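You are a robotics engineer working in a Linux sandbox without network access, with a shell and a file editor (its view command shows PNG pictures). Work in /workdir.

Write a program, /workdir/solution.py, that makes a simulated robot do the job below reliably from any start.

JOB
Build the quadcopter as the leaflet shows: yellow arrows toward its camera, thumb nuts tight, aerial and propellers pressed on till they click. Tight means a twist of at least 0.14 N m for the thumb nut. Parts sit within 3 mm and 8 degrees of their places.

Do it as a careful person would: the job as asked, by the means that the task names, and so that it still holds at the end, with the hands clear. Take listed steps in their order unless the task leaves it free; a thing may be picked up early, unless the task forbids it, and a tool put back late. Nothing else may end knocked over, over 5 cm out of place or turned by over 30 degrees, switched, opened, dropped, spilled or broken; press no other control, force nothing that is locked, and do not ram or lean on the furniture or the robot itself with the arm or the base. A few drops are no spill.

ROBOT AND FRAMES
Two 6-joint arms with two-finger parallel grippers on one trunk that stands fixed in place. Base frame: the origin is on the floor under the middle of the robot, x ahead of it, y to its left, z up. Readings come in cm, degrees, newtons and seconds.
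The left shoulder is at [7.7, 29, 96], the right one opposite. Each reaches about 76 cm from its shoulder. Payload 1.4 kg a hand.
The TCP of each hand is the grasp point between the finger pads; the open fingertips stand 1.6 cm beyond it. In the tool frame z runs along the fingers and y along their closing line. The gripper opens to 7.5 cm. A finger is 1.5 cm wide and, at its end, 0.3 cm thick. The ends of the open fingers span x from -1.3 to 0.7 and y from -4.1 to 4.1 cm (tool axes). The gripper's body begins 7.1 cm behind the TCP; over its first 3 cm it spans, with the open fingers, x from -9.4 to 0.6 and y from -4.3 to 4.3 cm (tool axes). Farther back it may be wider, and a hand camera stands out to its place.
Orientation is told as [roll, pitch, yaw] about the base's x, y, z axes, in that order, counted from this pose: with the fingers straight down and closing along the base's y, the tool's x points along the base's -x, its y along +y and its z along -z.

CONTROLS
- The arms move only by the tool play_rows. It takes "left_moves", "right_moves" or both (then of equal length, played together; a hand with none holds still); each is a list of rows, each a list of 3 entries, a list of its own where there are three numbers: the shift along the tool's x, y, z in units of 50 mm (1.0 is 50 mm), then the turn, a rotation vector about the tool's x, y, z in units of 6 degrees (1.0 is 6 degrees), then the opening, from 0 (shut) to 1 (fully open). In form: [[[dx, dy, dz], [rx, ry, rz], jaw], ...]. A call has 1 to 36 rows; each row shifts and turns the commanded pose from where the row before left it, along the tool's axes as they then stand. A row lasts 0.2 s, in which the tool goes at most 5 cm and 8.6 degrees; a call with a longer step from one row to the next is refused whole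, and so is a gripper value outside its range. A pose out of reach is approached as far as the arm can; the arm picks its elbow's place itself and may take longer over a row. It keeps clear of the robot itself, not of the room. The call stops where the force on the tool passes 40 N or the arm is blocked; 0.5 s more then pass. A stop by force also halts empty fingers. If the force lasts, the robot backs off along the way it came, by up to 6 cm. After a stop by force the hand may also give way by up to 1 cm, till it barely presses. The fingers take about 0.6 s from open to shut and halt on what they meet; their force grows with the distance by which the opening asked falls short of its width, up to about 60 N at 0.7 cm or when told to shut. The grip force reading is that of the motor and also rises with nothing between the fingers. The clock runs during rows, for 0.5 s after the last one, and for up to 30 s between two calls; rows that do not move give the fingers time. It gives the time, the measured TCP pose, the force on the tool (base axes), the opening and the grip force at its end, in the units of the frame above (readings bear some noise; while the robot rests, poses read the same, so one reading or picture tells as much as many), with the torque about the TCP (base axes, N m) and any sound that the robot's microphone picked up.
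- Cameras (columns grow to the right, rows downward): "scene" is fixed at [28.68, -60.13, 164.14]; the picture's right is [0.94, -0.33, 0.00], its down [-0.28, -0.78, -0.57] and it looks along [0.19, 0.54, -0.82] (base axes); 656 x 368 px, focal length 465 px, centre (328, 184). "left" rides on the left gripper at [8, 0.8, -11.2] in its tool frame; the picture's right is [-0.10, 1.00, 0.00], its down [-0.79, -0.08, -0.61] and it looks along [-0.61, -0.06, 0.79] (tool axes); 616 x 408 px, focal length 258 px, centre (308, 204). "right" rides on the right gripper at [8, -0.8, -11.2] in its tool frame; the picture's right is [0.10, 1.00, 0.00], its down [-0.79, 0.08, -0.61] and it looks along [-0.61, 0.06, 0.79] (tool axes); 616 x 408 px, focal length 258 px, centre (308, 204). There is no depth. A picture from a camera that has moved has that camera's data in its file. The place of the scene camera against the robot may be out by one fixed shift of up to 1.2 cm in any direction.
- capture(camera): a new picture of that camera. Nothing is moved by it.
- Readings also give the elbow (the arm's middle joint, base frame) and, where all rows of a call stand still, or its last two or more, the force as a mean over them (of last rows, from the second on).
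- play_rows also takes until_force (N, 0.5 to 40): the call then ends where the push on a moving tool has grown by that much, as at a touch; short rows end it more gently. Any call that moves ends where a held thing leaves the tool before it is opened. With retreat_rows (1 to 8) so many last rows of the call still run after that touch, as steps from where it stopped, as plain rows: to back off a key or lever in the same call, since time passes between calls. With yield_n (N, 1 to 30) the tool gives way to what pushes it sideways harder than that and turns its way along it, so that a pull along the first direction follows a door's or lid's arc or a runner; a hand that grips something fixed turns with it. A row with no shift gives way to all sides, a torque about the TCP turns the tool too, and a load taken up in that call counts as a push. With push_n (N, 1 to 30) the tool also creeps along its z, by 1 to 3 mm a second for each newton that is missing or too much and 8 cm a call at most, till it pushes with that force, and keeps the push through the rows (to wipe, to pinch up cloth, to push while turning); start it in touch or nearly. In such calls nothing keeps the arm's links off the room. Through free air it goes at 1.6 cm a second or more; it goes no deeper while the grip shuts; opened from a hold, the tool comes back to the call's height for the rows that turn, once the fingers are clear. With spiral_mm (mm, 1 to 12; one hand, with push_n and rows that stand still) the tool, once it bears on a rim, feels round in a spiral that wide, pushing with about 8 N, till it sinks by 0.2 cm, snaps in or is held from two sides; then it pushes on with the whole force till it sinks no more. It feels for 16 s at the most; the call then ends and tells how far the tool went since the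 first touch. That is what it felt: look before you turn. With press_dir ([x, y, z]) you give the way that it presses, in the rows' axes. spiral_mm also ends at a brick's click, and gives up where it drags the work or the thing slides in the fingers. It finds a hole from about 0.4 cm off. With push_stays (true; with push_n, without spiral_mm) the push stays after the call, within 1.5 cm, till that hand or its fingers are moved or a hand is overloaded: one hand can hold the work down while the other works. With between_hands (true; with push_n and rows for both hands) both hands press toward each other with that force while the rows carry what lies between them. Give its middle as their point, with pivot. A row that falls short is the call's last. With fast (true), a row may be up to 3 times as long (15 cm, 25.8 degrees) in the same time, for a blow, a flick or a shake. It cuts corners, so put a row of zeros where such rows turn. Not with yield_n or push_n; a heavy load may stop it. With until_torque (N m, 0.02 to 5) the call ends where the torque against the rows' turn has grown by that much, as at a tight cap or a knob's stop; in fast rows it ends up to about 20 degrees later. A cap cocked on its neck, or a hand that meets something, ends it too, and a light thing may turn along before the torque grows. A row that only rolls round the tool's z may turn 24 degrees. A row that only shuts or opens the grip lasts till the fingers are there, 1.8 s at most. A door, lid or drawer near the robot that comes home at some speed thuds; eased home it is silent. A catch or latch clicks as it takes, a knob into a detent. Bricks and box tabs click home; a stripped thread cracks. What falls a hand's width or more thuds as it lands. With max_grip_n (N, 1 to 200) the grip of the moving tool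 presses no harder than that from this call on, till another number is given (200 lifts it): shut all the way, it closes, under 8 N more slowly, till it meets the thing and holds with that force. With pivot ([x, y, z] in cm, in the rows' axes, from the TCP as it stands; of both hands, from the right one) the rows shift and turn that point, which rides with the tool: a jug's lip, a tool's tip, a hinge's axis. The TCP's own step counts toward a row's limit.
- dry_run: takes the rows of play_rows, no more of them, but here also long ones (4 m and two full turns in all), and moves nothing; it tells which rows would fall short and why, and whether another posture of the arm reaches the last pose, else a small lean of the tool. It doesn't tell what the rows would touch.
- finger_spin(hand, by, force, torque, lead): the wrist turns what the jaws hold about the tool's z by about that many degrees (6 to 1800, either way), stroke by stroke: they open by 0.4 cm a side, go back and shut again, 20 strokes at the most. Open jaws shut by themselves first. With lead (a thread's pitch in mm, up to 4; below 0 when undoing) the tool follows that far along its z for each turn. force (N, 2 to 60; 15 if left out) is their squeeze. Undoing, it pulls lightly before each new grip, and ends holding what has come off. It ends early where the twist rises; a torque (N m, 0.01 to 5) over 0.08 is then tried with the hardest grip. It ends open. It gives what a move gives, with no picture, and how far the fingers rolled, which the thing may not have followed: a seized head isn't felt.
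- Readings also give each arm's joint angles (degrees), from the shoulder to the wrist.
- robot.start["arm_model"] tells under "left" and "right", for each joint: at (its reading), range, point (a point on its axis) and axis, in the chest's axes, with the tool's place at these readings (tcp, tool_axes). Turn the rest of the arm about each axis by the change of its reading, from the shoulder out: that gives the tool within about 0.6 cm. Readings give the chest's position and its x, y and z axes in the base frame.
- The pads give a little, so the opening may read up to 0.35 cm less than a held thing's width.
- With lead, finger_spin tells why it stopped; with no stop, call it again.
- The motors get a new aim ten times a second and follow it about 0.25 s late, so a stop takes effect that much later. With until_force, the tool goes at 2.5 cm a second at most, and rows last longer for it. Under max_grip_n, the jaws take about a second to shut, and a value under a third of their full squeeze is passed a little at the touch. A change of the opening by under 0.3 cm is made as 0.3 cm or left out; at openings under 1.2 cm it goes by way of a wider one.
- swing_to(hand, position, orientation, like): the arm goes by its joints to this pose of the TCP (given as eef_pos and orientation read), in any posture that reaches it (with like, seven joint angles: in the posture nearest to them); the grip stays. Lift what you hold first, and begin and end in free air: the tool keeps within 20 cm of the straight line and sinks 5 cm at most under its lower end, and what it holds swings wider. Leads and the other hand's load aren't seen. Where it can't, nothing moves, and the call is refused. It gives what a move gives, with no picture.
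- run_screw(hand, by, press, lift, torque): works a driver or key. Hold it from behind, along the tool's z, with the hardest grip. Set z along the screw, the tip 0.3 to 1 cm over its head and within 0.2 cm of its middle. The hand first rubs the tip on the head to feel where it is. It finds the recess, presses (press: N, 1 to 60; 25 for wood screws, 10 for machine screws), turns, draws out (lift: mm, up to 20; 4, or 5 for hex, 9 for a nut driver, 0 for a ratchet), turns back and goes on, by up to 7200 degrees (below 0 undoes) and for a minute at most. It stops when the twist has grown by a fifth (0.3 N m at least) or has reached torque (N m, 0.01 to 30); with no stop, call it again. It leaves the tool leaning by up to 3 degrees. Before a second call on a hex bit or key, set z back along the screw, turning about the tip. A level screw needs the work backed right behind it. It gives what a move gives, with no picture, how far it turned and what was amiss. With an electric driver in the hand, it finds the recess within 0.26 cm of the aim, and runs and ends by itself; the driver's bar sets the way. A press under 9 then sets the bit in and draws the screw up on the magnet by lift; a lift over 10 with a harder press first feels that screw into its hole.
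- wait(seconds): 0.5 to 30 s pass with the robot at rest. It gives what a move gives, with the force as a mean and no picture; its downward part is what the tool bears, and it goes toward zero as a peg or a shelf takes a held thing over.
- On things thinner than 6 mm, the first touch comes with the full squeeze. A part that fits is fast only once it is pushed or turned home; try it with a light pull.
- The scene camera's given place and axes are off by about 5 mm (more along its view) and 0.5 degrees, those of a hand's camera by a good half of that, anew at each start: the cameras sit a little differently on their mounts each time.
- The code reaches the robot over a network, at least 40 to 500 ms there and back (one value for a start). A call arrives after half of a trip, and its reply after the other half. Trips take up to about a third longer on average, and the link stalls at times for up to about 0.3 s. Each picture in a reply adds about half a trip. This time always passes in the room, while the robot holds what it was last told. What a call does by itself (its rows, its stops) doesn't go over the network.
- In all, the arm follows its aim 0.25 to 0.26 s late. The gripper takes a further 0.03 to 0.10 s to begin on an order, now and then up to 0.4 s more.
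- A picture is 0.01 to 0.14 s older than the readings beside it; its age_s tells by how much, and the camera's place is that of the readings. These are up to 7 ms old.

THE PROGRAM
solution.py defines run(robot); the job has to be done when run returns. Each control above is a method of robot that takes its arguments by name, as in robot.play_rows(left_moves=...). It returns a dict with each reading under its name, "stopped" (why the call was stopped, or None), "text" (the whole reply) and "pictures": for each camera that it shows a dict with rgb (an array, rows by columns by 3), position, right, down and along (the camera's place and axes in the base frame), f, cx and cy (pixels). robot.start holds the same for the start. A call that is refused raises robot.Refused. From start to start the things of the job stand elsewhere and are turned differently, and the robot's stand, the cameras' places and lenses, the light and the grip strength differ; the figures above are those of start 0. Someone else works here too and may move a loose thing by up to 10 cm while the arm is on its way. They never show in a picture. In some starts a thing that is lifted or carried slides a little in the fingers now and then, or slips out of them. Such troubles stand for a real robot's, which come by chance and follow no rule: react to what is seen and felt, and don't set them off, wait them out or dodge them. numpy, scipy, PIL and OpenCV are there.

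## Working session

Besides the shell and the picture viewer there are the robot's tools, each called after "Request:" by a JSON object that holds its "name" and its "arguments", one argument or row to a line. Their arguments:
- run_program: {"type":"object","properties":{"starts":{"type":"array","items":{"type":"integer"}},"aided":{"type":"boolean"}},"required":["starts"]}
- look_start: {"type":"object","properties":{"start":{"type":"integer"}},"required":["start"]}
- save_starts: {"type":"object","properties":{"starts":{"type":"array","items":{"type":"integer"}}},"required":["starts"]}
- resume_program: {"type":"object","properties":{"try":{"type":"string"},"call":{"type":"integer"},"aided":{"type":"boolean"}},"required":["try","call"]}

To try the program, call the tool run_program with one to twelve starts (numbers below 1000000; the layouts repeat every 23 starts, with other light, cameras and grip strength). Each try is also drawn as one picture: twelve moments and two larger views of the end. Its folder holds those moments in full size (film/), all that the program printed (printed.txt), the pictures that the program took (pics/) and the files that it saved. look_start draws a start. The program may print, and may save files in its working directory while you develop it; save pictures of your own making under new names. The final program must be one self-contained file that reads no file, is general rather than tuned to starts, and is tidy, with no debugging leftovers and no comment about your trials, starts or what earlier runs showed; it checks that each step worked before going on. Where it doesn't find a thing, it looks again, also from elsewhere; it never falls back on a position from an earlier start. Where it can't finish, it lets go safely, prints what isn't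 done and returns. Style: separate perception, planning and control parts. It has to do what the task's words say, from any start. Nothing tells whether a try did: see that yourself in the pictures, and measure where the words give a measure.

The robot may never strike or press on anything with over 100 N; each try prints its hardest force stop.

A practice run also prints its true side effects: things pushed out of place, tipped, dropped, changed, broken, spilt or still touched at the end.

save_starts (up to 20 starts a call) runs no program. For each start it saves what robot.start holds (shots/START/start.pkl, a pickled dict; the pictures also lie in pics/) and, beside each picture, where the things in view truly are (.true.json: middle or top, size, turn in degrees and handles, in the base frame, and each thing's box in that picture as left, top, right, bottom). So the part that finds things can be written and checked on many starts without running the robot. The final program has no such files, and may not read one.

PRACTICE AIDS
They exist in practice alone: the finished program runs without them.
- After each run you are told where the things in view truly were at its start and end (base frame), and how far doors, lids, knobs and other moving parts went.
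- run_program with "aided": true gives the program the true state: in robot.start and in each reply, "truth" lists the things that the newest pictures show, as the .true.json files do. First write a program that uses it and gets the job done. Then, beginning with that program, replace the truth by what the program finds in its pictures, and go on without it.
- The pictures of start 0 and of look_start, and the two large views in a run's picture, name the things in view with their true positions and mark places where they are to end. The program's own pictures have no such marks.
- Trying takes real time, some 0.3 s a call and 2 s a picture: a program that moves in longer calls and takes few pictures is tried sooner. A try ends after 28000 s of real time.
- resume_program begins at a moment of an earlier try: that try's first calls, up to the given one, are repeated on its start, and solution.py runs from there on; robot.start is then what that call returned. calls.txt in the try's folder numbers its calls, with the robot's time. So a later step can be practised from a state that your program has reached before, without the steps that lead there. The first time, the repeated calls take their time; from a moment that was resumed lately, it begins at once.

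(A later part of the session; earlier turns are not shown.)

```bash
cd /workdir && cat src/10_geometry.py src/20_parts.py
```

```text
"""Builds the quadcopter of the leaflet with two arms and their hand cameras.

Lengths are in cm and angles in radians unless a name says otherwise. A pose is a 4 x 4 matrix in
the robot's base frame.
"""
import collections
import functools
import itertools
import math

import cv2
import numpy as np
from scipy import ndimage
from scipy.spatial import ConvexHull
from scipy.spatial.distance import cdist
from scipy.spatial.transform import Rotation

# ======================================================================================== geometry

X, Y, Z = np.eye(3)
rad = np.radians
norm = np.linalg.norm


def unit(v):
    return v / np.maximum(norm(v, axis=-1, keepdims=True), 1e-9)


def wrap(angle):
    return (angle + np.pi) % (2 * np.pi) - np.pi


def skew(v):
    s = np.zeros(np.shape(v)[:-1] + (3, 3))
    s[..., 0, 1], s[..., 0, 2], s[..., 1, 2] = -v[..., 2], v[..., 1], -v[..., 0]
    return s - np.swapaxes(s, -1, -2)


def pose(rotation=np.eye(3), position=(0, 0, 0)):
    rotation, position = np.asarray(rotation, float), np.asarray(position, float)
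    t = np.zeros(np.broadcast_shapes(rotation.shape[:-2], position.shape[:-1]) + (4, 4))
    t[..., :3, :3], t[..., :3, 3], t[..., 3, 3] = rotation, position, 1
    return t


def shift(x=0.0, y=0.0, z=0.0):
    return pose(position=np.stack(np.broadcast_arrays(x, y, z), -1))


def turn(axis, angle, about=(0, 0, 0)):
    """The pose that turns about the unit vector axis through the point about."""
    k, a = skew(np.asarray(axis, float)), np.asarray(angle, float)[..., None, None]
    r = np.eye(3) + np.sin(a) * k + (1 - np.cos(a)) * (k @ k)
    about = np.asarray(about, float)
    return pose(r, about - (r @ about[..., None])[..., 0])


def inverse(t):
    r = np.swapaxes(t[..., :3, :3], -1, -2)
    return pose(r, -(r @ t[..., :3, 3:])[..., 0])


def apply(t, points):
    points = np.asarray(points, float)
    if points.ndim == 1:
        return t[..., :3, :3] @ points + t[..., :3, 3]
    return points @ np.swapaxes(t[..., :3, :3], -1, -2) + t[..., None, :3, 3]


def rotvec(r):
    return Rotation.from_matrix(r[..., :3, :3]).as_rotvec()


def nudge(step):
    """The pose of a shift step[:3] and a rotation vector step[3:]."""
    return pose(Rotation.from_rotvec(step[3:]).as_matrix(), step[:3])


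def offset(a, b):
    """The step for which a @ nudge(step) is b."""
    d = inverse(a) @ b
    return np.r_[d[:3, 3], rotvec(d)]


def adjoint(t):
    """Maps a small step in the axes of pose t to the same motion in the base frame."""
    r = t[:3, :3]
    return np.block([[r, skew(t[:3, 3]) @ r], [np.zeros((3, 3)), r]])


def moved(t, by):
    return pose(position=by) @ t


def heading(v):
    return np.arctan2(v[..., 1], v[..., 0])


def angle_between(a, b):
    return np.arccos(np.clip(np.sum(unit(a) * unit(b), -1), -1, 1))


def blend(a, b, count):
    """Poses at equal steps after a, up to b."""
    share = np.arange(1, count + 1)[:, None] / count
    spin = Rotation.from_rotvec(share * rotvec(a[:3, :3].T @ b[:3, :3])).as_matrix()
    return pose(a[:3, :3] @ spin, a[:3, 3] + share * (b[:3, 3] - a[:3, 3]))


class Solid:
    """A convex solid of one material; top names another material for its upper face."""

    def __init__(self, corners, material, top=None):
        self.corners, self.material, self.top = np.asarray(corners, float), material, top

    def placed(self, t):
        return Solid(apply(t, self.corners), self.material, self.top)


def box(xs, ys, zs, material, top=None):
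    return Solid(list(itertools.product(xs, ys, zs)), material, top)


def lathe(profile, material, top=None, at=(0, 0), sides=20):
    """A round solid about an upright axis, from (radius, height) pairs."""
    a = np.arange(sides) * 2 * np.pi / sides
    grow = 2 / (1 + math.cos(math.pi / sides))
    rings = [np.c_[at[0] + r * grow * np.cos(a), at[1] + r * grow * np.sin(a), np.full(sides, z)]
             for r, z in profile]
    return Solid(np.vstack(rings), material, top)


def rod(radius, zs, material, top=None, at=(0, 0), sides=20):
    return lathe([(radius, z) for z in zs], material, top, at, sides)


def prism(outline, zs, material):
    return Solid([(x, y, z) for x, y in outline for z in zs], material)


class Shape:
    """A rigid union of convex solids, with points along its edges and on its faces."""

    def __init__(self, solids, spacing=0.22):
        self.solids, self.spacing = solids, spacing
        planes, materials, self.starts, edges, skin = [], [], [], [], []
        for solid in solids:
            first = len(planes)
            self.starts.append(first)
            hull = ConvexHull(solid.corners)
            same = np.abs(hull.equations[:, None] - hull.equations).max(-1) < 1e-4
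            kept, face = np.unique(same.argmax(1), return_inverse=True)
            planes += list(hull.equations[kept])
            materials += [MATERIALS.index(solid.top if solid.top and plane[2] > 0.95 else solid.material)
                          for plane in hull.equations[kept]]
            edges += self._edge_points(hull, face + first)
            skin += self._face_points(hull, face + first)
        planes, edges, skin = np.array(planes), np.vstack(edges), np.vstack(skin)
        self.normals, self.levels, self.materials = planes[:, :3], -planes[:, 3], np.array(materials)
        self.corners = np.vstack([solid.corners for solid in solids])
        self.low, self.high = self.corners.min(0), self.corners.max(0)
        self.middle = (self.low + self.high) / 2
        self.radius = norm(self.corners - self.middle, axis=1).max()
        edges = edges[self.depth(edges[:, :3]) < 0.02]
        self.edge_points, self.edge_tangents = edges[:, :3], edges[:, 3:6]
        self.edge_faces, self.edge_lengths = edges[:, 6:8].astype(int), edges[:, 8]
        a, b = self.edge_faces.T
        self.edge_creases = (np.sum(self.normals[a] * self.normals[b], 1) < 0.65) | (self.materials[a] != self.materials[b])
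        faces = skin[:, 3].astype(int)
        bare = self.depth(skin[:, :3] + 0.02 * self.normals[faces]) < 0
        self.skin_points, self.skin_faces = skin[bare, :3], faces[bare]
        cloud = np.vstack([self.corners, self.edge_points, self.skin_points])
        self.cloud = cloud[np.unique(np.round(cloud / 0.3), axis=0, return_index=True)[1]]

    def _edge_points(self, hull, face):
        out = []
        for i, (corners, neighbours) in enumerate(zip(hull.simplices, hull.neighbors)):
            for k, j in enumerate(neighbours):
                if face[i] < face[j]:
                    a, b = hull.points[np.delete(corners, k)]
                    length = norm(b - a)
                    n = max(1, round(length / self.spacing))
                    along = a + (np.arange(n)[:, None] + 0.5) / n * (b - a)
                    out.append(np.c_[along, np.tile([*(b - a) / length, face[i], face[j], length / n], (n, 1))])
        return out

    def _face_points(self, hull, face):
        a, b, c = np.swapaxes(hull.points[hull.simplices], 0, 1)
        area = np.cumsum(norm(np.cross(b - a, c - a), axis=1) / 2)
        k = np.arange(max(4, int(area[-1] / (1.3 * self.spacing) ** 2))) + 0.5
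        i = np.searchsorted(area, k / len(k) * area[-1])
        s, t = np.sqrt(k * 0.7548777 % 1)[:, None], (k * 0.5698403 % 1)[:, None]
        return [np.c_[a[i] * (1 - s) + s * (b[i] * (1 - t) + c[i] * t), face[i]]]

    def depth(self, points):
        """How far points lie inside the shape; outside, at most their distance, negated."""
        outside = np.maximum.reduceat(points @ self.normals.T - self.levels, self.starts, axis=-1)
        return -outside.min(-1)

    def cast(self, origin, directions):
        """The range and the face at which rays from origin meet the shape (inf, -1 if they miss)."""
        ranges, faces = np.full(len(directions), np.inf), np.full(len(directions), -1)
        origins = np.broadcast_to(origin, directions.shape)
        ends = (np.stack([self.low, self.high])[:, None] - origins) / (directions + 1e-12)
        near = np.flatnonzero(ends.min(0).max(1) <= ends.max(0).min(1))
        if len(near):
            rate = directions[near].astype(np.float32) @ self.normals.T.astype(np.float32) + 1e-12
            room = self.levels - (origin if np.ndim(origin) == 1 else origin[near]) @ self.normals.T
            reach = room.astype(np.float32) / rate
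            entries = np.where(rate < 0, reach, -np.inf)
            enter = np.maximum.reduceat(entries, self.starts, axis=1)
            leave = np.minimum.reduceat(np.where(rate > 0, reach, np.inf), self.starts, axis=1)
            first = np.where((enter <= leave) & (enter > 0), enter, np.inf).min(1)
            ranges[near] = first
            faces[near] = np.where(np.isfinite(first), (entries == first[:, None]).argmax(1), -1)
        return ranges, faces


# =========================================================================================== parts

# Each material's colour relative to the mat's: hue and its spread, range of saturation, range of lightness.
COLOURS = {"mat": (0, 0, (0, 0), (0.55, 1.25)), "white": (27, 10, (0.09, 0.16), (0.55, 1.8)),
           "dark": (5, 20, (0.04, 0.11), (0, 0.7)), "red": (0, 5, (0.6, 2), (0.08, 0.85)),
           "orange": (20, 5, (0.7, 1.6), (0.2, 1.25)), "yellow": (52, 9, (0.4, 1.2), (0.2, 1.5)),
           "green": (143, 12, (0.25, 0.9), (0.08, 0.8)), "blue": (223, 8, (0.4, 1.2), (0.12, 1.1)),
           "wood": (33, 4, (0.28, 0.48), (0.6, 1.4))}
MATERIALS = [*COLOURS, "mixed"]
MAT, WHITE, DARK, YELLOW, WOOD, MIXED = map(MATERIALS.index, ("mat", "white", "dark", "yellow", "wood", "mixed"))
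MAT_TOP, TABLE_TOP = 75.0, 74.4
CORNERS = [(1, 1), (1, -1), (-1, -1), (-1, 1)]

PLATE_TOP, POST_PITCH, POST_TOP = 1.6, 3.0, 4.6
ARM_THICK, BOARD_THICK, SPACER_TALL, NUT_TALL = 0.95, 0.24, 2.1, 1.1
MOTOR_OUT, BELL_TOP, SHAFT_TOP = 8.82, 2.36, 3.22
SOCKET_BACK, SOCKET_TOP, AERIAL_PIN = 1.2, 2.8, 1.1
BLADE_PITCH = {"green propeller": -0.31, "white propeller": 0.31}


def hole(height, at=(0, 0), material="dark"):
    """The mouth of a bore, as a spot on the face that it opens in."""
    return rod(0.3, (height - 0.01, height + 0.01), material, at=at, sides=10)


def board_solids(material):
    outline = [(a * x, b * y) for a, b in CORNERS for x, y in ((4.11, 3.82), (3.82, 4.11))]
    holes = [hole(BOARD_THICK, (a * POST_PITCH, b * POST_PITCH), "mixed") for a, b in CORNERS]
    return [prism(outline, (0, BOARD_THICK), material)] + holes


def arrow(tail, tip, half_width, height):
    return prism([(tail, -half_width), (tail, half_width), (tip, 0)], (height - 0.01, height + 0.01), "yellow")


def mat_solids():
    """The mat on its wooden board. Origin: the middle of its top."""
    return [box((-19, 19), (-44, 44), (-0.6, -0.05), "wood"), box((-18.47, 18.47), (-43.48, 43.48), (-0.05, 0), "mat")]


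def tray_holders():
    """The holders that are fixed on the mat, as shapes and their places on it."""
    pin = Shape([rod(0.72, (0, 0.5), "white", sides=12), rod(0.2, (0.5, 1.4), "mixed", sides=6)])
    rest = Shape([box((-1.5, 1.5), (-0.6, 0.6), (0, PLATE_TOP), "white")])
    rail = Shape([box((-3.5, 3.5), (-0.4, 0.4), (0, 0.8), "white")])
    cup = Shape([rod(1.3, (0, 1.5), "white", sides=16), hole(1.5)])
    holders = [(cup, shift(10, 21.5))]
    for k in range(4):
        holders += [(rest, shift(7.5 - 7 * k, 40)), (pin, shift(2 - 5.5 * k, 21.5))]
        holders += [(pin, shift(1.5 - 5.5 * k, y)) for y in (-23.5, -36)]
    return holders + [(rail, shift(11.5, y + side)) for y in (-23.5, -36) for side in (-1.8, 1.8)]


def base_solids():
    """Origin: the middle of the plate's top; x points to the camera."""
    solids = [box((-4.1, 4.1), (-4.1, 4.1), (-0.2, 0), "dark"), box((-3.9, 4.5), (-2.27, 2.27), (-1.6, -0.2), "mixed"),
              box((4.48, 6.31), (-0.95, 0.95), (0.15, 1.97), "yellow"),
              rod(0.6, (6.31, 7.16), "dark", sides=12).placed(shift(z=1.15) @ turn(Y, np.pi / 2))]
    for a, b in CORNERS:
        post = (a * POST_PITCH, b * POST_PITCH)
        solids += [rod(0.24, (0, 3.2), "dark", at=post, sides=8),
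                   lathe([(0.24, 3.2), (0.24, POST_TOP - 0.1), (0.17, POST_TOP)], "mixed", at=post, sides=8),
                   lathe([(0.19, 0), (0.19, 0.65), (0.1, 0.9)], "mixed", at=(a * 1.55, b * 1.55), sides=8)]
    return solids


def arm_solids(colour):
    """Origin: the lower mouth of the hole for the post; x points to the motor."""
    motor = (MOTOR_OUT, 0)
    return [box((-2.92, 1.12), (-0.81, 0.81), (0, ARM_THICK), colour), box((1.12, MOTOR_OUT), (-0.78, 0.78), (0, 0.85), colour),
            box((2.2, 7.5), (-0.34, 0.34), (0.85, 1.1), "mixed"), box((4.43, 5.21), (-0.81, 0.81), (-0.05, 1.13), "dark"),
            rod(1.59, (0, 0.78), colour, at=motor), rod(1.36, (0.78, BELL_TOP), "mixed", at=motor),
            rod(0.27, (BELL_TOP, SHAFT_TOP), "mixed", at=motor, sides=8),
            lathe([(0.7, -1.6), (0.85, 0)], "dark", at=motor, sides=12),
            hole(ARM_THICK, material="mixed"), hole(ARM_THICK, (-2.06, 0), "mixed")]


def power_board_solids():
    """Origin: the middle of the underside; x points along the arrow."""
    capacitors = [rod(0.45, (BOARD_THICK, 1.66), "dark", "white", at=(-3.07, y), sides=12) for y in (-0.7, 0.7)]
    heat_sink = box((-1.68, 1.68), (-1.61, 1.61), (BOARD_THICK, 1.43), "mixed")
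    return board_solids("green") + capacitors + [heat_sink, arrow(2.65, 3.92, 0.78, BOARD_THICK)]


def deck_solids():
    """Origin: the middle of the underside; x points along the arrow."""
    block = Solid([(a * (2.5 - inset), b * (1.5 - inset), z) for a, b in CORNERS
                   for inset, z in ((0, BOARD_THICK), (0, 1.48), (0.2, 1.68))], "dark")
    socket = rod(0.76, (1.68, SOCKET_TOP), "mixed", "white", at=(-SOCKET_BACK, 0), sides=16)
    return board_solids("dark") + [block, socket, hole(SOCKET_TOP, (-SOCKET_BACK, 0)), arrow(0.78, 2.29, 1.07, 1.68)]


def ring_solids(radius, height, material):
    """Origin: the middle of the underside."""
    return [rod(radius, (0, height), material), hole(0), hole(height)]


def aerial_solids():
    """Origin: the tip of the pin; z points to the head."""
    return [lathe([(0.15, 0), (0.27, 0.2), (0.27, AERIAL_PIN)], "mixed", sides=8), rod(0.62, (AERIAL_PIN, 1.8), "dark", sides=12),
            rod(0.3, (1.8, 5.29), "dark", sides=8), lathe([(1.9, 5.29), (1.9, 6.37), (1.52, 6.78)], "white")]


def propeller_solids(colour, pitch):
    """Origin: the mouth of the bore; x runs along the blades."""
    a = np.arange(14) * 2 * np.pi / 14
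    rim = np.c_[3.2 * np.cos(a), 0.85 * np.sin(a), 0 * a]
    blade = Solid(np.vstack([rim, [(1.6 * u, 0, 0.11 * v) for u, v in CORNERS]]), colour)
    blade = blade.placed(shift(3.13, 0, 0.54) @ turn(X, pitch))
    hub = lathe([(0.785, 0), (0.785, 1.25), (0.65, 1.75), (0.4, 2.0)], colour, sides=12)
    return [hub, hole(0), blade, blade.placed(turn(Z, np.pi))]


def finger_solids(side):
    """In the tool's axes, with the jaws shut. Each section is (z, least x, inner y, outer y)."""
    sections = [(1.55, -0.55, 0, 0.22), (-0.9, -2.4, 0, 0.6), (-5.2, -6.6, 0.35, 2.33), (-6.9, -8, 0.45, 2.3)]
    rings = [[(x, side * y, z) for x in (least, 0.6) for y in (inner, outer)] for z, least, inner, outer in sections]
    return [Solid(a + b, "dark") for a, b in zip(rings, rings[1:])]


FINGERS = [Shape(finger_solids(side)) for side in (1, -1)]
PALM = Shape([box((-9.4, 0.6), (-4.3, 4.3), (-9, -7.1), "dark"), box((-8.5, 0.6), (-3.9, 3.9), (-7.1, -6), "dark"),
              rod(3, (-15, -9), "dark", at=(-4.4, 0), sides=8)])


def settled(shape, down, weight_at):
    """The pose in which a shape comes to lie on the mat when it is put there with this side down."""
    planes, down = ConvexHull(shape.corners).equations, np.asarray(down, float)
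    for _ in range(8):
        down = planes[np.argmax(planes[:, :3] @ down / -(planes[:, :3] @ weight_at + planes[:, 3])), :3]
    lean = pose(Rotation.align_vectors([-Z], [down])[0].as_matrix())
    middle = apply(lean, shape.middle)
    return moved(lean, [-middle[0], -middle[1], MAT_TOP - apply(lean, shape.corners)[:, 2].min()])


class Kind:
    """One sort of part: its shape, its telling colour, and the ways in which it may lie.

    Its symmetries are the turns that leave it as it is; round parts may also spin about their z.
    """

    def __init__(self, name, solids, colour, count, downs, weight_at=None, symmetries=(), is_round=False, rests_on_mat=1):
        self.name, self.shape, self.colour, self.count = name, Shape(solids), MATERIALS.index(colour), count
        self.weight_at = self.shape.middle if weight_at is None else np.array(weight_at, float)
        self.rests = [settled(self.shape, down, self.weight_at) for down in downs]
        self.symmetries, self.is_round = np.array([np.eye(4), *symmetries]), is_round
        self.rests_on_mat = rests_on_mat

    def gap(self, a, b):
        """How far apart the middles of two poses are, and the least turn between them in degrees."""
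        twins = a @ self.symmetries
        turns = angle_between(twins[:, :3, 2], b[:3, 2]) if self.is_round else norm(rotvec(inverse(twins) @ b), axis=1)
        return norm(apply(a, self.shape.middle) - apply(b, self.shape.middle)), np.degrees(turns.min())

    def alike(self, a, b, distance, degrees):
        if norm(a[:3, 3] - b[:3, 3]) > distance + 2 * self.shape.radius:
            return False
        apart, turned = self.gap(a, b)
        return apart < distance and turned < degrees


def ring_kind(name, radius, height, colour):
    flip = turn(X, np.pi, (0, 0, height / 2))
    return Kind(name, ring_solids(radius, height, colour), colour, 4, [-Z, X], symmetries=[flip], is_round=True)


MAT_SHAPE, HOLDERS = Shape(mat_solids(), spacing=1.0), tray_holders()
BASE = Kind("base plate", base_solids(), "dark", 1, [-Z])
ORANGE_ARM, BLUE_ARM = (Kind(colour + " motor arm", arm_solids(colour), colour, 2, [-Z, Y, -Y, Z], (6.3, 0, 0.8), rests_on_mat=3)
                        for colour in ("orange", "blue"))
POWER_BOARD = Kind("power board", power_board_solids(), "green", 1, [-Z, Z], (0, 0, 0.4))
DECK = Kind("controller deck", deck_solids(), "dark", 1, [-Z, Z], (0, 0, 0.5))
SPACER = ring_kind("spacer", 0.635, SPACER_TALL, "red")
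NUT = ring_kind("thumb nut", 1.05, NUT_TALL, "yellow")
AERIAL = Kind("aerial", aerial_solids(), "dark", 1, [X, Z], (0, 0, 4.8), is_round=True)
GREEN_PROPELLER, WHITE_PROPELLER = PROPELLERS = [
    Kind(name, propeller_solids(name.split()[0], pitch), name.split()[0], 2, [-Z, Y], (0, 0, 0.7), [turn(Z, np.pi)], rests_on_mat=2)
    for name, pitch in BLADE_PITCH.items()]
LOOSE_KINDS = [POWER_BOARD, ORANGE_ARM, BLUE_ARM, DECK, GREEN_PROPELLER, NUT, SPACER, AERIAL, WHITE_PROPELLER]
for _kind in (ORANGE_ARM, BLUE_ARM):
    _kind.rests.append(shift(-ORANGE_ARM.shape.middle[0], 0, MAT_TOP + PLATE_TOP))


class Slot:
    """A part's place in the drone, in the axes of the part that bears it, and how far it slides on to get there."""

    def __init__(self, name, kind, host, at, entry):
        self.name, self.kind, self.host, self.pose, self.entry, self.part = name, kind, host, at, entry, None

    @property
    def goal(self):
        return (self.host.part.pose if self.host.part else self.host.goal) @ self.pose


def leaflet_steps(base):
    """The slots of each step of the leaflet, in its order, for the base plate that the pictures show."""
    plate = Slot(BASE.name, BASE, None, None, 0)
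    plate.part = base
    corners = ["front left", "front right", "rear right", "rear left"]
    posts = [shift(a * POST_PITCH, b * POST_PITCH) @ turn(Z, math.atan2(b, a)) for a, b in CORNERS]
    levels = np.cumsum([0.1, ARM_THICK, BOARD_THICK, SPACER_TALL, BOARD_THICK])

    def on_posts(kinds, level):
        return [Slot(f"{corner} {kind.name}", kind, plate, post @ shift(z=level), POST_TOP - level)
                for corner, kind, post in zip(corners, kinds, posts)]

    def board(kind, level):
        return Slot(kind.name, kind, plate, shift(z=level), POST_TOP - level)

    arms, deck = on_posts([ORANGE_ARM] * 2 + [BLUE_ARM] * 2, levels[0]), board(DECK, levels[3])
    aerial = Slot(AERIAL.name, AERIAL, deck, shift(-SOCKET_BACK, 0, SOCKET_TOP - AERIAL_PIN), AERIAL_PIN)
    propellers = [Slot(f"{corner} {kind.name}", kind, arm, shift(MOTOR_OUT, 0, BELL_TOP), SHAFT_TOP - BELL_TOP)
                  for corner, kind, arm in zip(corners, PROPELLERS * 2, arms)]
    return [arms, [board(POWER_BOARD, levels[1])], on_posts([SPACER] * 4, levels[2]), [deck],
            on_posts([NUT] * 4, levels[4]), [aerial], propellers]
```

```bash
cd /workdir && cat src/30_kinematics.py src/40_views.py src/45_fit.py
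```

```text
# ====================================================================================== kinematics

SIDES = ("left", "right")
FINGERS_DOWN = np.diag([-1.0, 1.0, -1.0])
MOVING_JOINTS = [0, 1, 3, 4, 5, 6]


def read_pose(reply, side):
    spin = Rotation.from_euler("xyz", reply[side + "_orientation"], degrees=True).as_matrix()
    return pose(spin @ FINGERS_DOWN, reply[side + "_eef_pos"])


def read_joints(reply, side):
    return rad(reply[side + "_joint angles"])[MOVING_JOINTS]


def lens_pose(picture):
    axes = np.array([picture["right"], picture["down"], picture["along"]]).T
    return pose(Rotation.from_matrix(axes).as_matrix(), picture["position"])


class Chain:
    """One arm's joints, and the calibration that leads from its readings to where it truly is.

    The calibration holds six joint offsets, the give of four joints under the hand's weight, and the
    steps from the stated to the true place of the camera on the hand and of the arm in the room.
    """
    STRETCHED = rad([0, 90, 0, 0, 90, 0])
    USUAL = np.r_[np.zeros(6), rad([0.008, 0.0, 0.035, 0.04]), np.zeros(12)]
    SPREAD = np.r_[rad([1, 1.5, 1.5, 2.5, 2, 2]), rad([0.01, 0.01, 0.03, 0.04]),
                   [0.25] * 3, rad([0.3] * 3), [0.8] * 3, rad([1.0] * 3)]

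    def __init__(self, start, side):
        model = start["arm_model"][side]
        chest = pose(np.array(start["chest axes"]).T, start["chest position"])
        self.side, self.sign = side, 1 if side == "left" else -1
        self.rest = rad(model["at"])[MOVING_JOINTS]
        self.limits = rad(model["range"])[MOVING_JOINTS]
        self.points = apply(chest, np.array(model["point"])[MOVING_JOINTS])
        self.axes = unit(np.array(model["axis"])[MOVING_JOINTS] @ chest[:3, :3].T)
        self.tool = chest @ pose(Rotation.from_matrix(np.array(model["tool_axes"]).T).as_matrix(), model["tcp"])
        self.mount = inverse(read_pose(start, side)) @ lens_pose(start["pictures"][side])
        self.calibration = self.USUAL.copy()
        tool, points, _ = self.forward(self.STRETCHED)
        self.foot = np.r_[points[0, :2], points[1, 2]]
        upper, fore = points[2] - points[1], points[3] - points[2]
        wrist = np.array([points[4, 0], points[5, 1], points[5, 2]])
        self.lengths = points[1, 0] - points[0, 0], norm(upper), norm(fore), wrist[0] - points[3, 0]
        self.crook = math.atan2(fore[2], fore[0])
        self.wrist = apply(inverse(tool), wrist)

    def forward(self, joints):
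        """The tool's pose, and a point on and the direction of each joint's axis."""
        t, points, axes = np.eye(4), [], []
        for i in range(6):
            t = t @ turn(self.axes[i], joints[..., i] - self.rest[i], self.points[i])
            points.append(apply(t, self.points[i]))
            axes.append(t[..., :3, :3] @ self.axes[i])
        return t @ self.tool, np.stack(points, -2), np.stack(axes, -2)

    def solve(self, tool):
        """The joint angles that forward takes to these poses, and how much longer the arm could stretch there."""
        step, upper, fore, hand = self.lengths
        x, y, z = np.moveaxis(apply(tool, self.wrist) - self.foot, -1, 0)
        out = np.hypot(x, y)
        across = (x[..., None] * tool[..., 1, :3] - y[..., None] * tool[..., 0, :3]) / out[..., None]
        pitch = np.arctan2(-tool[..., 2, 2], (x * tool[..., 0, 2] + y * tool[..., 1, 2]) / out)
        out, up = out - step - hand * np.cos(pitch), z + hand * np.sin(pitch)
        span = np.hypot(out, up)
        bend = np.arccos(np.clip((span ** 2 - upper ** 2 - fore ** 2) / (2 * upper * fore), -1, 1))
        shoulder = np.arctan2(out, up) - np.arctan2(fore * np.sin(bend), upper + fore * np.cos(bend))
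        elbow = bend + self.crook
        joints = [-self.sign * np.arctan2(y, x), shoulder, elbow, wrap(pitch + np.pi / 2 - shoulder - elbow),
                  np.pi / 2 + self.sign * np.arcsin(np.clip(across[..., 2], -1, 1)),
                  self.sign * np.arctan2(-across[..., 0], across[..., 1])]
        return np.stack(joints, -1), upper + fore - span

    def _loads(self, joints):
        """The lever of the hand's weight about the four joints that give under it."""
        tool, points, axes = self.forward(joints)
        lever = apply(tool, [-3, 0, -9])[..., None, :] - points
        return np.sum(axes * np.cross(lever, -Z), -1)[..., 1:5]

    def slack(self, joints):
        """True joint angles less the read ones."""
        error = np.zeros(np.shape(joints)) + self.calibration[:6]
        error[..., 1:5] += self.calibration[6:10] * self._loads(joints)
        return error

    def joints_for(self, tool):
        """The joint readings at which the tool truly has these poses."""
        true = self.solve(inverse(self.placement()) @ tool)[0]
        return true - self.slack(true)

    def room(self, tool):
        """How far the tool can move at these poses before the arm meets a limit (below 0: out of reach)."""
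        true, spare = self.solve(inverse(self.placement()) @ tool)
        joints = true - self.calibration[:6]
        to_limit = np.minimum(joints - self.limits[:, 0], self.limits[:, 1] - joints).min(-1) - rad(1)
        to_straight = joints[..., 2] - self.crook - rad(12)
        return np.minimum(np.minimum(spare - 0.25, 10 * to_straight), 20 * to_limit)

    def reachable(self, tools):
        """These poses, with those out of reach replaced by what the joints' limits allow."""
        joints = np.clip(self.joints_for(tools), *(self.limits + rad([1.5, -1.5])).T)
        joints[:, 2] = np.maximum(joints[:, 2], self.crook + rad(12))
        return np.where(self.room(tools)[:, None, None] < 0, self.true_tool(joints), tools)

    def command_for(self, tool):
        """The poses that the arm reads when its tool truly has these."""
        joints = self.joints_for(tool)
        return self.forward(joints)[0] @ inverse(self.true_tool(joints)) @ tool

    def jacobian(self, joints):
        """The shift of the TCP and the turn of the tool, in the base frame, for each joint's turn."""
        tool, points, axes = self.forward(joints)
        return np.hstack([np.cross(axes, tool[:3, 3] - points), axes]).T

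    def true_tool(self, joints):
        return self.placement() @ self.forward(joints + self.slack(joints))[0]

    def corrected(self, read, joints):
        """The true pose of the tool when it reads so."""
        return self.true_tool(joints) @ inverse(self.forward(joints)[0]) @ read

    def true_mount(self):
        return self.mount @ nudge(self.calibration[10:16])

    def placement(self):
        return shift(*self.foot) @ nudge(self.calibration[16:]) @ shift(*-self.foot)

    def sensitivity(self, joints):
        """The motion of the tool in the base frame for each value of the calibration."""
        _, points, axes = self.forward(joints + self.slack(joints))
        motion = adjoint(self.placement()) @ np.hstack([np.cross(points, axes), axes]).T
        whole = adjoint(self.placement() @ shift(*self.foot))
        return np.hstack([motion, motion[:, 1:5] * self._loads(joints), np.zeros((6, 6)), whole])


class Stance:
    """One arm at rest: its readings, and where its tool and its lens truly are.

    The fix is the small step in the tool's axes that pictures have shown beyond the calibration.
    """

    def __init__(self, chain, read, joints, width, fix=np.eye(4)):
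        self.chain, self.side, self.read, self.joints, self.width, self.fix = chain, chain.side, read, joints, width, fix
        self.refresh()

    def refresh(self):
        self.tool = self.chain.corrected(self.read, self.joints) @ self.fix
        self.lens = self.tool @ self.chain.true_mount()

    def tool_rates(self):
        return self.chain.sensitivity(self.joints)

    def lens_rates(self):
        rates = self.tool_rates()
        rates[:, 10:16] = adjoint(self.lens)
        return rates


# ============================================================================ perception: pictures

@functools.cache
def material_table():
    """How likely each material is, for every colour in steps of 1/36 of the mat's."""
    red, green, blue = (np.indices((64, 64, 64), np.float32).reshape(3, -1) + 0.5) / 36
    lightness = (red + green + blue) / 3
    tint = ((2 * red - green - blue) / 6 ** 0.5 + 1j * (green - blue) / 2 ** 0.5) / (lightness + 0.15)
    noise, table = 0.02 + 0.012 / (lightness + 0.1), []
    for hue, spread, saturations, lightnesses in COLOURS.values():
        turned = tint * np.exp(-1j * rad(hue))
        nearest = np.clip(turned.real, *saturations)
        misfit = (((turned.real - nearest) / (noise + 0.2 * saturations[0])) ** 2
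                  + (turned.imag / (noise + rad(spread) * nearest)) ** 2
                  + ((lightness - np.clip(lightness, *lightnesses)) / 0.06) ** 2)
        table.append((1 + misfit / 4) ** -2)
    table = np.array(table + [0 * lightness], np.float32)
    return (table / (table.sum(0) + 0.05)).T.copy()


def shares(colours, materials):
    """How likely it is that colours, relative to the mat's, are of these materials."""
    steps = np.minimum(colours * 36, 63).astype(np.int32)
    return material_table()[steps[..., 0] * 4096 + steps[..., 1] * 64 + steps[..., 2], materials]


class View:
    """A picture from a hand's camera, with the stances of both arms when it was taken."""

    def __init__(self, picture, side, stances):
        self.rgb, self.side, self.stances, self.stance = picture["rgb"], side, stances, stances[side]
        self.focal, self.centre = picture["f"], np.array([picture["cx"], picture["cy"]]) - 0.5
        self.size = np.array(self.rgb.shape[1::-1])
        self.mat_colour = np.array([160, 172, 188], np.float32)

    @property
    def eye(self):
        return self.stance.lens[:3, 3]

    def refresh(self):
        for stance in self.stances.values():
            stance.refresh()

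    def project(self, points):
        """The pixels of points and their distances along the view."""
        local = (points - self.eye) @ self.stance.lens[:3, :3]
        return self.centre + self.focal * local[..., :2] / np.maximum(local[..., 2:], 0.5), local[..., 2]

    def rays(self, pixels):
        flat = (np.asarray(pixels, float) - self.centre) / self.focal
        return unit(np.concatenate([flat, np.ones_like(flat[..., :1])], -1) @ self.stance.lens[:3, :3].T)

    def on_level(self, pixels, height):
        rays = self.rays(pixels)
        return self.eye + rays * ((height - self.eye[2]) / np.minimum(rays[..., 2], -1e-3))[..., None]

    def covers(self, pixels, border=2):
        return np.all((pixels > border) & (pixels < self.size - 1 - border), -1)

    def pixel_rates(self, points):
        """The change of the pixels of points with their motion (n x 2 x 3)."""
        axes = self.stance.lens[:3, :3]
        local = (points - self.eye) @ axes
        depth = np.maximum(local[:, 2], 0.5)
        rates = np.zeros((len(points), 2, 3))
        rates[:, 0, 0] = rates[:, 1, 1] = 1
        rates[:, :, 2] = -local[:, :2] / depth[:, None]
        return rates @ axes.T * (self.focal / depth)[:, None, None]

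    def colours(self, pixels):
        """The colours at rows of pixels, relative to the mat's."""
        found = cv2.remap(self.rgb, pixels.astype(np.float32), None, cv2.INTER_LINEAR, borderMode=cv2.BORDER_REPLICATE)
        return found / self.mat_colour

    def clear_of_hand(self):
        """A mask of the pixels that the camera's own hand can't cover."""
        mask = np.full(self.rgb.shape[:2], 255, np.uint8)
        outline = np.array([[-73, -49], [77, -49], [207, 86], [172, 204], [-158, 204], [-193, 91]]) + self.centre
        return cv2.fillPoly(mask, [outline.astype(np.int32)], 0)


class Unknowns:
    """What a least-squares fit may change: bodies with their beliefs, stances and calibrations.

    A belief is a pose, and the information on a step from it.
    """
    FIX_SPREAD = np.r_[[0.1] * 3, rad([0.2] * 3)]

    def __init__(self, beliefs, stances, chains):
        self.beliefs, self.stances, self.chains = beliefs, list(dict.fromkeys(stances)), chains
        self.slots, self.size, self.information = {}, 0, None
        for thing in [*beliefs, *self.stances, *chains]:
            width = len(Chain.USUAL) if isinstance(thing, Chain) else 6
            self.slots[thing], self.size = slice(self.size, self.size + width), self.size + width

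    def rates(self, links):
        """The motion for each unknown, from pairs of a thing and the motion for each of its values."""
        rates = np.zeros((6, self.size))
        for thing, rate in links:
            if thing in self.slots:
                rates[:, self.slots[thing]] += rate
        return rates

    def priors(self):
        for body, (mean, information) in self.beliefs.items():
            yield body, information, offset(body.pose, mean)
        for stance in self.stances:
            yield stance, np.diag(self.FIX_SPREAD ** -2), offset(stance.fix, np.eye(4))
        for chain in self.chains:
            yield chain, np.diag(Chain.SPREAD ** -2), Chain.USUAL - chain.calibration

    def solve(self, normal, right):
        """Adds what is believed to the normal equations, and makes the step that they ask for."""
        for thing, information, way in self.priors():
            normal[self.slots[thing], self.slots[thing]] += information
            right[self.slots[thing]] += information @ way
        self.information, step = normal, np.linalg.solve(normal, right)
        for body in self.beliefs:
            body.pose = body.pose @ nudge(step[self.slots[body]])
        for chain in self.chains:
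            chain.calibration += step[self.slots[chain]]
        for stance in self.stances:
            stance.fix = stance.fix @ nudge(step[self.slots[stance]])
            stance.refresh()
        return step

    def spread(self, body):
        """The covariance of a step from the body's fitted pose."""
        return np.linalg.inv(self.information)[self.slots[body], self.slots[body]]


def match_features(views):
    """Follows small features from picture to picture: rows of (view, feature, column, row)."""
    finder, found = cv2.SIFT_create(1200, contrastThreshold=0.02), []
    for view in views:
        keys, marks = finder.detectAndCompute(cv2.cvtColor(view.rgb, cv2.COLOR_RGB2GRAY), view.clear_of_hand())
        found.append((np.array([key.pt for key in keys]) - 0.25, np.sqrt(marks / marks.sum(1, keepdims=True))))
    leader = {}

    def root(key):
        while leader.setdefault(key, key) != key:
            key = leader[key]
        return key

    for i, j in itertools.combinations(range(len(views)), 2):
        likeness = found[i][1] @ found[j][1].T
        best = likeness.argmax(1)
        second, first = np.sqrt(np.maximum(2 - 2 * np.partition(likeness, -2, axis=1)[:, -2:], 0)).T
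        a = np.flatnonzero((first < 0.75 * second) & (likeness.argmax(0)[best] == np.arange(len(best))))
        rays_a, rays_b = views[i].rays(found[i][0][a]), views[j].rays(found[j][0][best[a]])
        across = np.cross(unit(views[j].eye - views[i].eye), rays_a)
        a = a[np.abs(np.sum(across * rays_b, 1)) < 0.15]
        if len(a) < 12:
            continue
        flat = [(found[k][0][rows] - views[k].centre) / views[k].focal for k, rows in ((i, a), (j, best[a]))]
        essential, agree = cv2.findEssentialMat(*flat, np.eye(3), cv2.USAC_ACCURATE, 0.999, 1 / views[i].focal)
        if essential is not None and agree.sum() >= 12:
            for k in a[agree.ravel() > 0]:
                leader[root((i, k))] = root((j, best[k]))
    tracks = {}
    for key in list(leader):
        tracks.setdefault(root(key), []).append(key)
    tracks = [t for t in tracks.values() if len({i for i, _ in t}) == len(t)]
    return np.array([(i, n, *found[i][0][k]) for n, track in enumerate(tracks) for i, k in track])


def calibrate_on_features(views, chains):
    """Finds the arms' calibration that lets the rays to each matched feature meet."""
    rows = match_features(views)
    which, track, pixels = rows[:, 0].astype(int), rows[:, 1].astype(int), rows[:, 2:]
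    groups = [np.flatnonzero(which == i) for i in range(len(views))]
    per_track = functools.partial(np.add.reduceat, indices=np.flatnonzero(np.diff(track, prepend=-1)))
    rays, eyes = np.zeros((2, len(rows), 3))
    for view, group in zip(views, groups):
        rays[group], eyes[group] = view.rays(pixels[group]), view.eye
    across = 1.003 * np.eye(3) - rays[:, :, None] * rays[:, None]
    points = np.linalg.solve(per_track(across), per_track(across @ (eyes + 50 * rays)[..., None]))[..., 0]
    unknowns = Unknowns({}, [view.stance for view in views], list(chains.values()))
    for tolerance in np.maximum(25 * 0.8 ** np.arange(22), 0.8):
        by_point, by_unknown = np.zeros((len(rows), 2, 3)), np.zeros((len(rows), 2, unknowns.size + 1))
        for view, group in zip(views, groups):
            at, stance = points[track[group]], view.stance
            seen, depths = view.project(at)
            misses = pixels[group] - seen
            weights = ((depths > 5) / np.hypot(tolerance, norm(misses, axis=1)))[:, None, None]
            by_point[group] = rates = view.pixel_rates(at) * weights
            motions = unknowns.rates([(stance, adjoint(stance.tool)), (stance.chain, stance.lens_rates())])
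            by_unknown[group] = np.concatenate([np.concatenate([-rates, rates @ skew(at)], 2) @ motions, misses[..., None] * weights], 2)
        own, shared = (per_track(np.swapaxes(by_point, 1, 2) @ other) for other in (by_point, by_unknown))
        solved = np.linalg.solve(own * (1 + 1e-4 * np.eye(3)) + 1e-4 * np.eye(3), shared)
        flat, shared_flat, solved_flat = (a.reshape(-1, unknowns.size + 1) for a in (by_unknown, shared, solved))
        system = flat.T @ flat - shared_flat.T @ solved_flat
        points += solved[..., -1] - solved[..., :-1] @ unknowns.solve(system[:-1, :-1], system[:-1, -1])


# ======================================================================= perception: fitting shapes

class Body:
    """A shape in the scene. Its pose is in the base frame, or in the tool's if a hand carries it."""

    def __init__(self, shape, at, carrier=None, kind=None):
        self.shape, self.pose, self.carrier, self.kind, self.failures = shape, at, carrier, kind, 0

    @property
    def middle(self):
        return apply(self.pose, self.shape.middle)

    def belief(self, shift_spread, turn_spread, mean=None):
        """That the body is about at this pose, or where it is: at its middle, or at the TCP if it is carried.

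        The spreads are in cm and degrees, for all or for each of the axes in which the pose is given.
        """
        mean = self.pose if mean is None else mean
        rates = adjoint(mean if self.carrier else moved(mean, -apply(mean, self.shape.middle)))
        information = np.diag(np.r_[np.ones(3) * shift_spread, np.ones(3) * rad(turn_spread)] ** -2.0)
        return mean, rates.T @ information @ rates

    def seen_at(self, view):
        return view.stances[self.carrier].tool @ self.pose if self.carrier else self.pose


def hand_bodies(stance):
    fingers = [Body(shape, shift(y=side * stance.width / 2), stance.side) for shape, side in zip(FINGERS, (1, -1))]
    return fingers + [Body(PALM, np.eye(4), stance.side)]


class Stage:
    """The bodies that one view may show, the hands among them, for casting its rays."""

    def __init__(self, view, bodies):
        self.view = view
        self.bodies = list(bodies) + [body for stance in view.stances.values() for body in hand_bodies(stance)]
        self.poses = np.array([body.seen_at(view) for body in self.bodies])
        towards = np.array([apply(at, body.shape.middle) for at, body in zip(self.poses, self.bodies)]) - view.eye
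        self.distances, self.bearings = norm(towards, axis=1), unit(towards)
        self.radii = np.array([body.shape.radius for body in self.bodies])
        share = self.radii / self.distances
        self.cones = np.where(share < 1, np.sqrt(np.maximum(1 - share ** 2, 0)), -1)

    def cast(self, pixels, farthest=np.inf, without=None):
        """For the rays through pixels: the range, the body's number, the material and the normal met."""
        rays, count = self.view.rays(pixels), len(pixels)
        ranges, met = np.full(count, np.inf), np.full(count, -1)
        materials, normals = np.zeros(count, int), np.tile(Z, (count, 1))
        within = (rays @ self.bearings.T >= self.cones) & (self.distances - self.radii < farthest)
        for k in np.flatnonzero(within.any(0)):
            if self.bodies[k] is without:
                continue
            rows, shape, at = np.flatnonzero(within[:, k]), self.bodies[k].shape, self.poses[k]
            found, faces = shape.cast(apply(inverse(at), self.view.eye), rays[rows] @ at[:3, :3])
            nearer = found < ranges[rows]
            rows, faces = rows[nearer], faces[nearer]
            ranges[rows], met[rows] = found[nearer], k
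            materials[rows], normals[rows] = shape.materials[faces], shape.normals[faces] @ at[:3, :3].T
        return ranges, met, materials, normals


class Outline:
    """Points on the edges of a body that a view shows, and where across them the picture has an edge."""
    STEP = 0.5

    def __init__(self, stage, body, reach):
        view, shape = stage.view, body.shape
        number = stage.bodies.index(body)
        at = stage.poses[number]
        self.view, self.body = view, body
        self.offsets = np.arange(-reach, reach + 0.01, self.STEP)
        facing = (shape.normals @ apply(inverse(at), view.eye) > shape.levels)[shape.edge_faces]
        rows = np.flatnonzero((facing[:, 0] != facing[:, 1]) | (facing[:, 0] & shape.edge_creases))
        pixels, depths = view.project(apply(at, shape.edge_points[rows]))
        rows = rows[view.covers(pixels, 3) & (depths > 3)]
        self.rows = rows[:0]
        if len(rows) < 4:
            return
        points = apply(at, shape.edge_points[rows])
        along = (view.pixel_rates(points) @ (shape.edge_tangents[rows] @ at[:3, :3].T)[..., None])[..., 0]
        covered = np.cumsum(np.minimum(norm(along, axis=1) * shape.edge_lengths[rows], 2.5))
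        spacing = max(2.5, covered[-1] / 400)
        picked = np.flatnonzero(np.diff(np.floor(covered / spacing), prepend=0) > 0)
        rows, points, across = rows[picked], points[picked], unit(along[picked, ::-1] * [1, -1])
        pixels, distances = view.project(points)[0], norm(points - view.eye, axis=1)
        flanks = stage.cast(np.vstack([pixels - 0.9 * across, pixels + 0.9 * across]))
        ranges, met, materials, normals = [np.stack(np.split(values, 2)) for values in flanks]
        own = (met == number) & (np.abs(ranges - distances) < 0.15 + 0.02 * distances)
        hidden = (met != number) & (ranges < distances - 0.3)
        plain = (materials[0] == materials[1]) & (np.sum(normals[0] * normals[1], 1) > 0.8)
        shown = own.any(0) & ~hidden.any(0) & ~plain
        self.rows, self.pixels, self.across = rows[shown], pixels[shown], across[shown]
        self.materials = materials[:, shown]
        if len(self.rows):
            self._measure()

    def _measure(self):
        """Finds the colour steps across the edges, and rates them by the materials on their two sides."""
        reach = self.offsets[-1] + 1.5
        line = np.arange(-reach, reach + 0.01, self.STEP)
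        colours = self.view.colours(self.pixels[:, None] + line[:, None] * self.across[:, None])
        size = norm(colours[:, 5:-1] - colours[:, 1:-5], axis=2)
        before, here, after = size[:, :-2], size[:, 1:-1], size[:, 2:]
        bend = np.minimum(before - 2 * here + after, -1e-6)
        self.places = self.offsets[1:-1] + self.STEP * np.clip((before - after) / (2 * bend), -1, 1)
        first, second = [shares(colours, materials[:, None]) for materials in self.materials]
        self.clear = self.materials[0] != self.materials[1]
        contrast = np.clip((first - second)[:, 1:-7] - (first - second)[:, 7:-1], 0.04, 1)
        alike = np.where(self.materials[0, :, None] == MIXED, 0.4, 0.6 * first[:, 1:-7] * first[:, 7:-1])
        self.ratings = ((here >= before) & (here > after)) * here ** 2 / (here ** 2 + 0.2 ** 2)
        self.ratings *= np.where(self.clear[:, None], contrast, alike)

    def misses(self, tolerance):
        """The body's edge points, how far the picture's edges lie from them, and the trust in each."""
        points = apply(self.body.seen_at(self.view), self.body.shape.edge_points[self.rows])
        drift = np.sum((self.view.project(points)[0] - self.pixels) * self.across, 1)
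        gaps = self.places - drift[:, None]
        shares = self.ratings * np.exp(-0.5 * (gaps / tolerance) ** 2)
        total = shares.sum(1)
        return points, np.sum(shares * gaps, 1) / (total + 1e-9), total / (total + 0.15)

    def equations(self, tolerance):
        """Normal equations for a small motion of the body against the lens, in the base frame."""
        points, gaps, trust = self.misses(tolerance)
        pull = np.sum(self.view.pixel_rates(points) * self.across[..., None], 1)
        rates = np.hstack([pull, np.cross(points, pull)])
        weighted = rates.T * trust * np.where(self.clear, 1, 0.3) / max(tolerance, 0.8) ** 2
        return weighted @ rates, weighted @ gaps


class Fit:
    """Moves the unknowns till the edges of the free bodies and the marks lie on those of the pictures."""

    def __init__(self, views, bodies, unknowns, marks=()):
        self.views, self.bodies, self.unknowns = views, bodies, unknowns
        self.marks = list(dict.fromkeys([*unknowns.beliefs, *marks]))
        self.outlines = []

    def run(self, *reaches):
        """Each reach is how many pixels from the expected edges one round searches."""
        for reach in reaches:
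            stages = [Stage(view, self.bodies) for view in self.views]
            outlines = [Outline(stage, body, reach) for stage in stages for body in self.marks]
            self.outlines = [outline for outline in outlines if len(outline.rows) >= 4]
            for tolerance in np.geomspace(reach / 2, max(reach / 8, 0.7), 5):
                self._step(tolerance)
        return self

    def _rates(self, outline):
        """The motion of an outline's body against the lens, for each unknown."""
        view, body = outline.view, outline.body
        links = [(view.stance, -adjoint(view.stance.tool)), (body, adjoint(body.seen_at(view)))]
        if body.carrier:
            links.append((view.stances[body.carrier], adjoint(view.stances[body.carrier].tool)))
        if self.unknowns.chains:
            links.append((view.stance.chain, -view.stance.lens_rates()))
            if body.carrier:
                links.append((view.stances[body.carrier].chain, view.stances[body.carrier].tool_rates()))
        return self.unknowns.rates(links)

    def _step(self, tolerance):
        normal, right = np.zeros((self.unknowns.size,) * 2), np.zeros(self.unknowns.size)
        for outline in self.outlines:
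            (square, pull), rates = outline.equations(tolerance), self._rates(outline)
            used = np.flatnonzero(rates.any(0))
            normal[np.ix_(used, used)] += rates[:, used].T @ square @ rates[:, used]
            right += rates.T @ pull
        self.unknowns.solve(normal, right)
```

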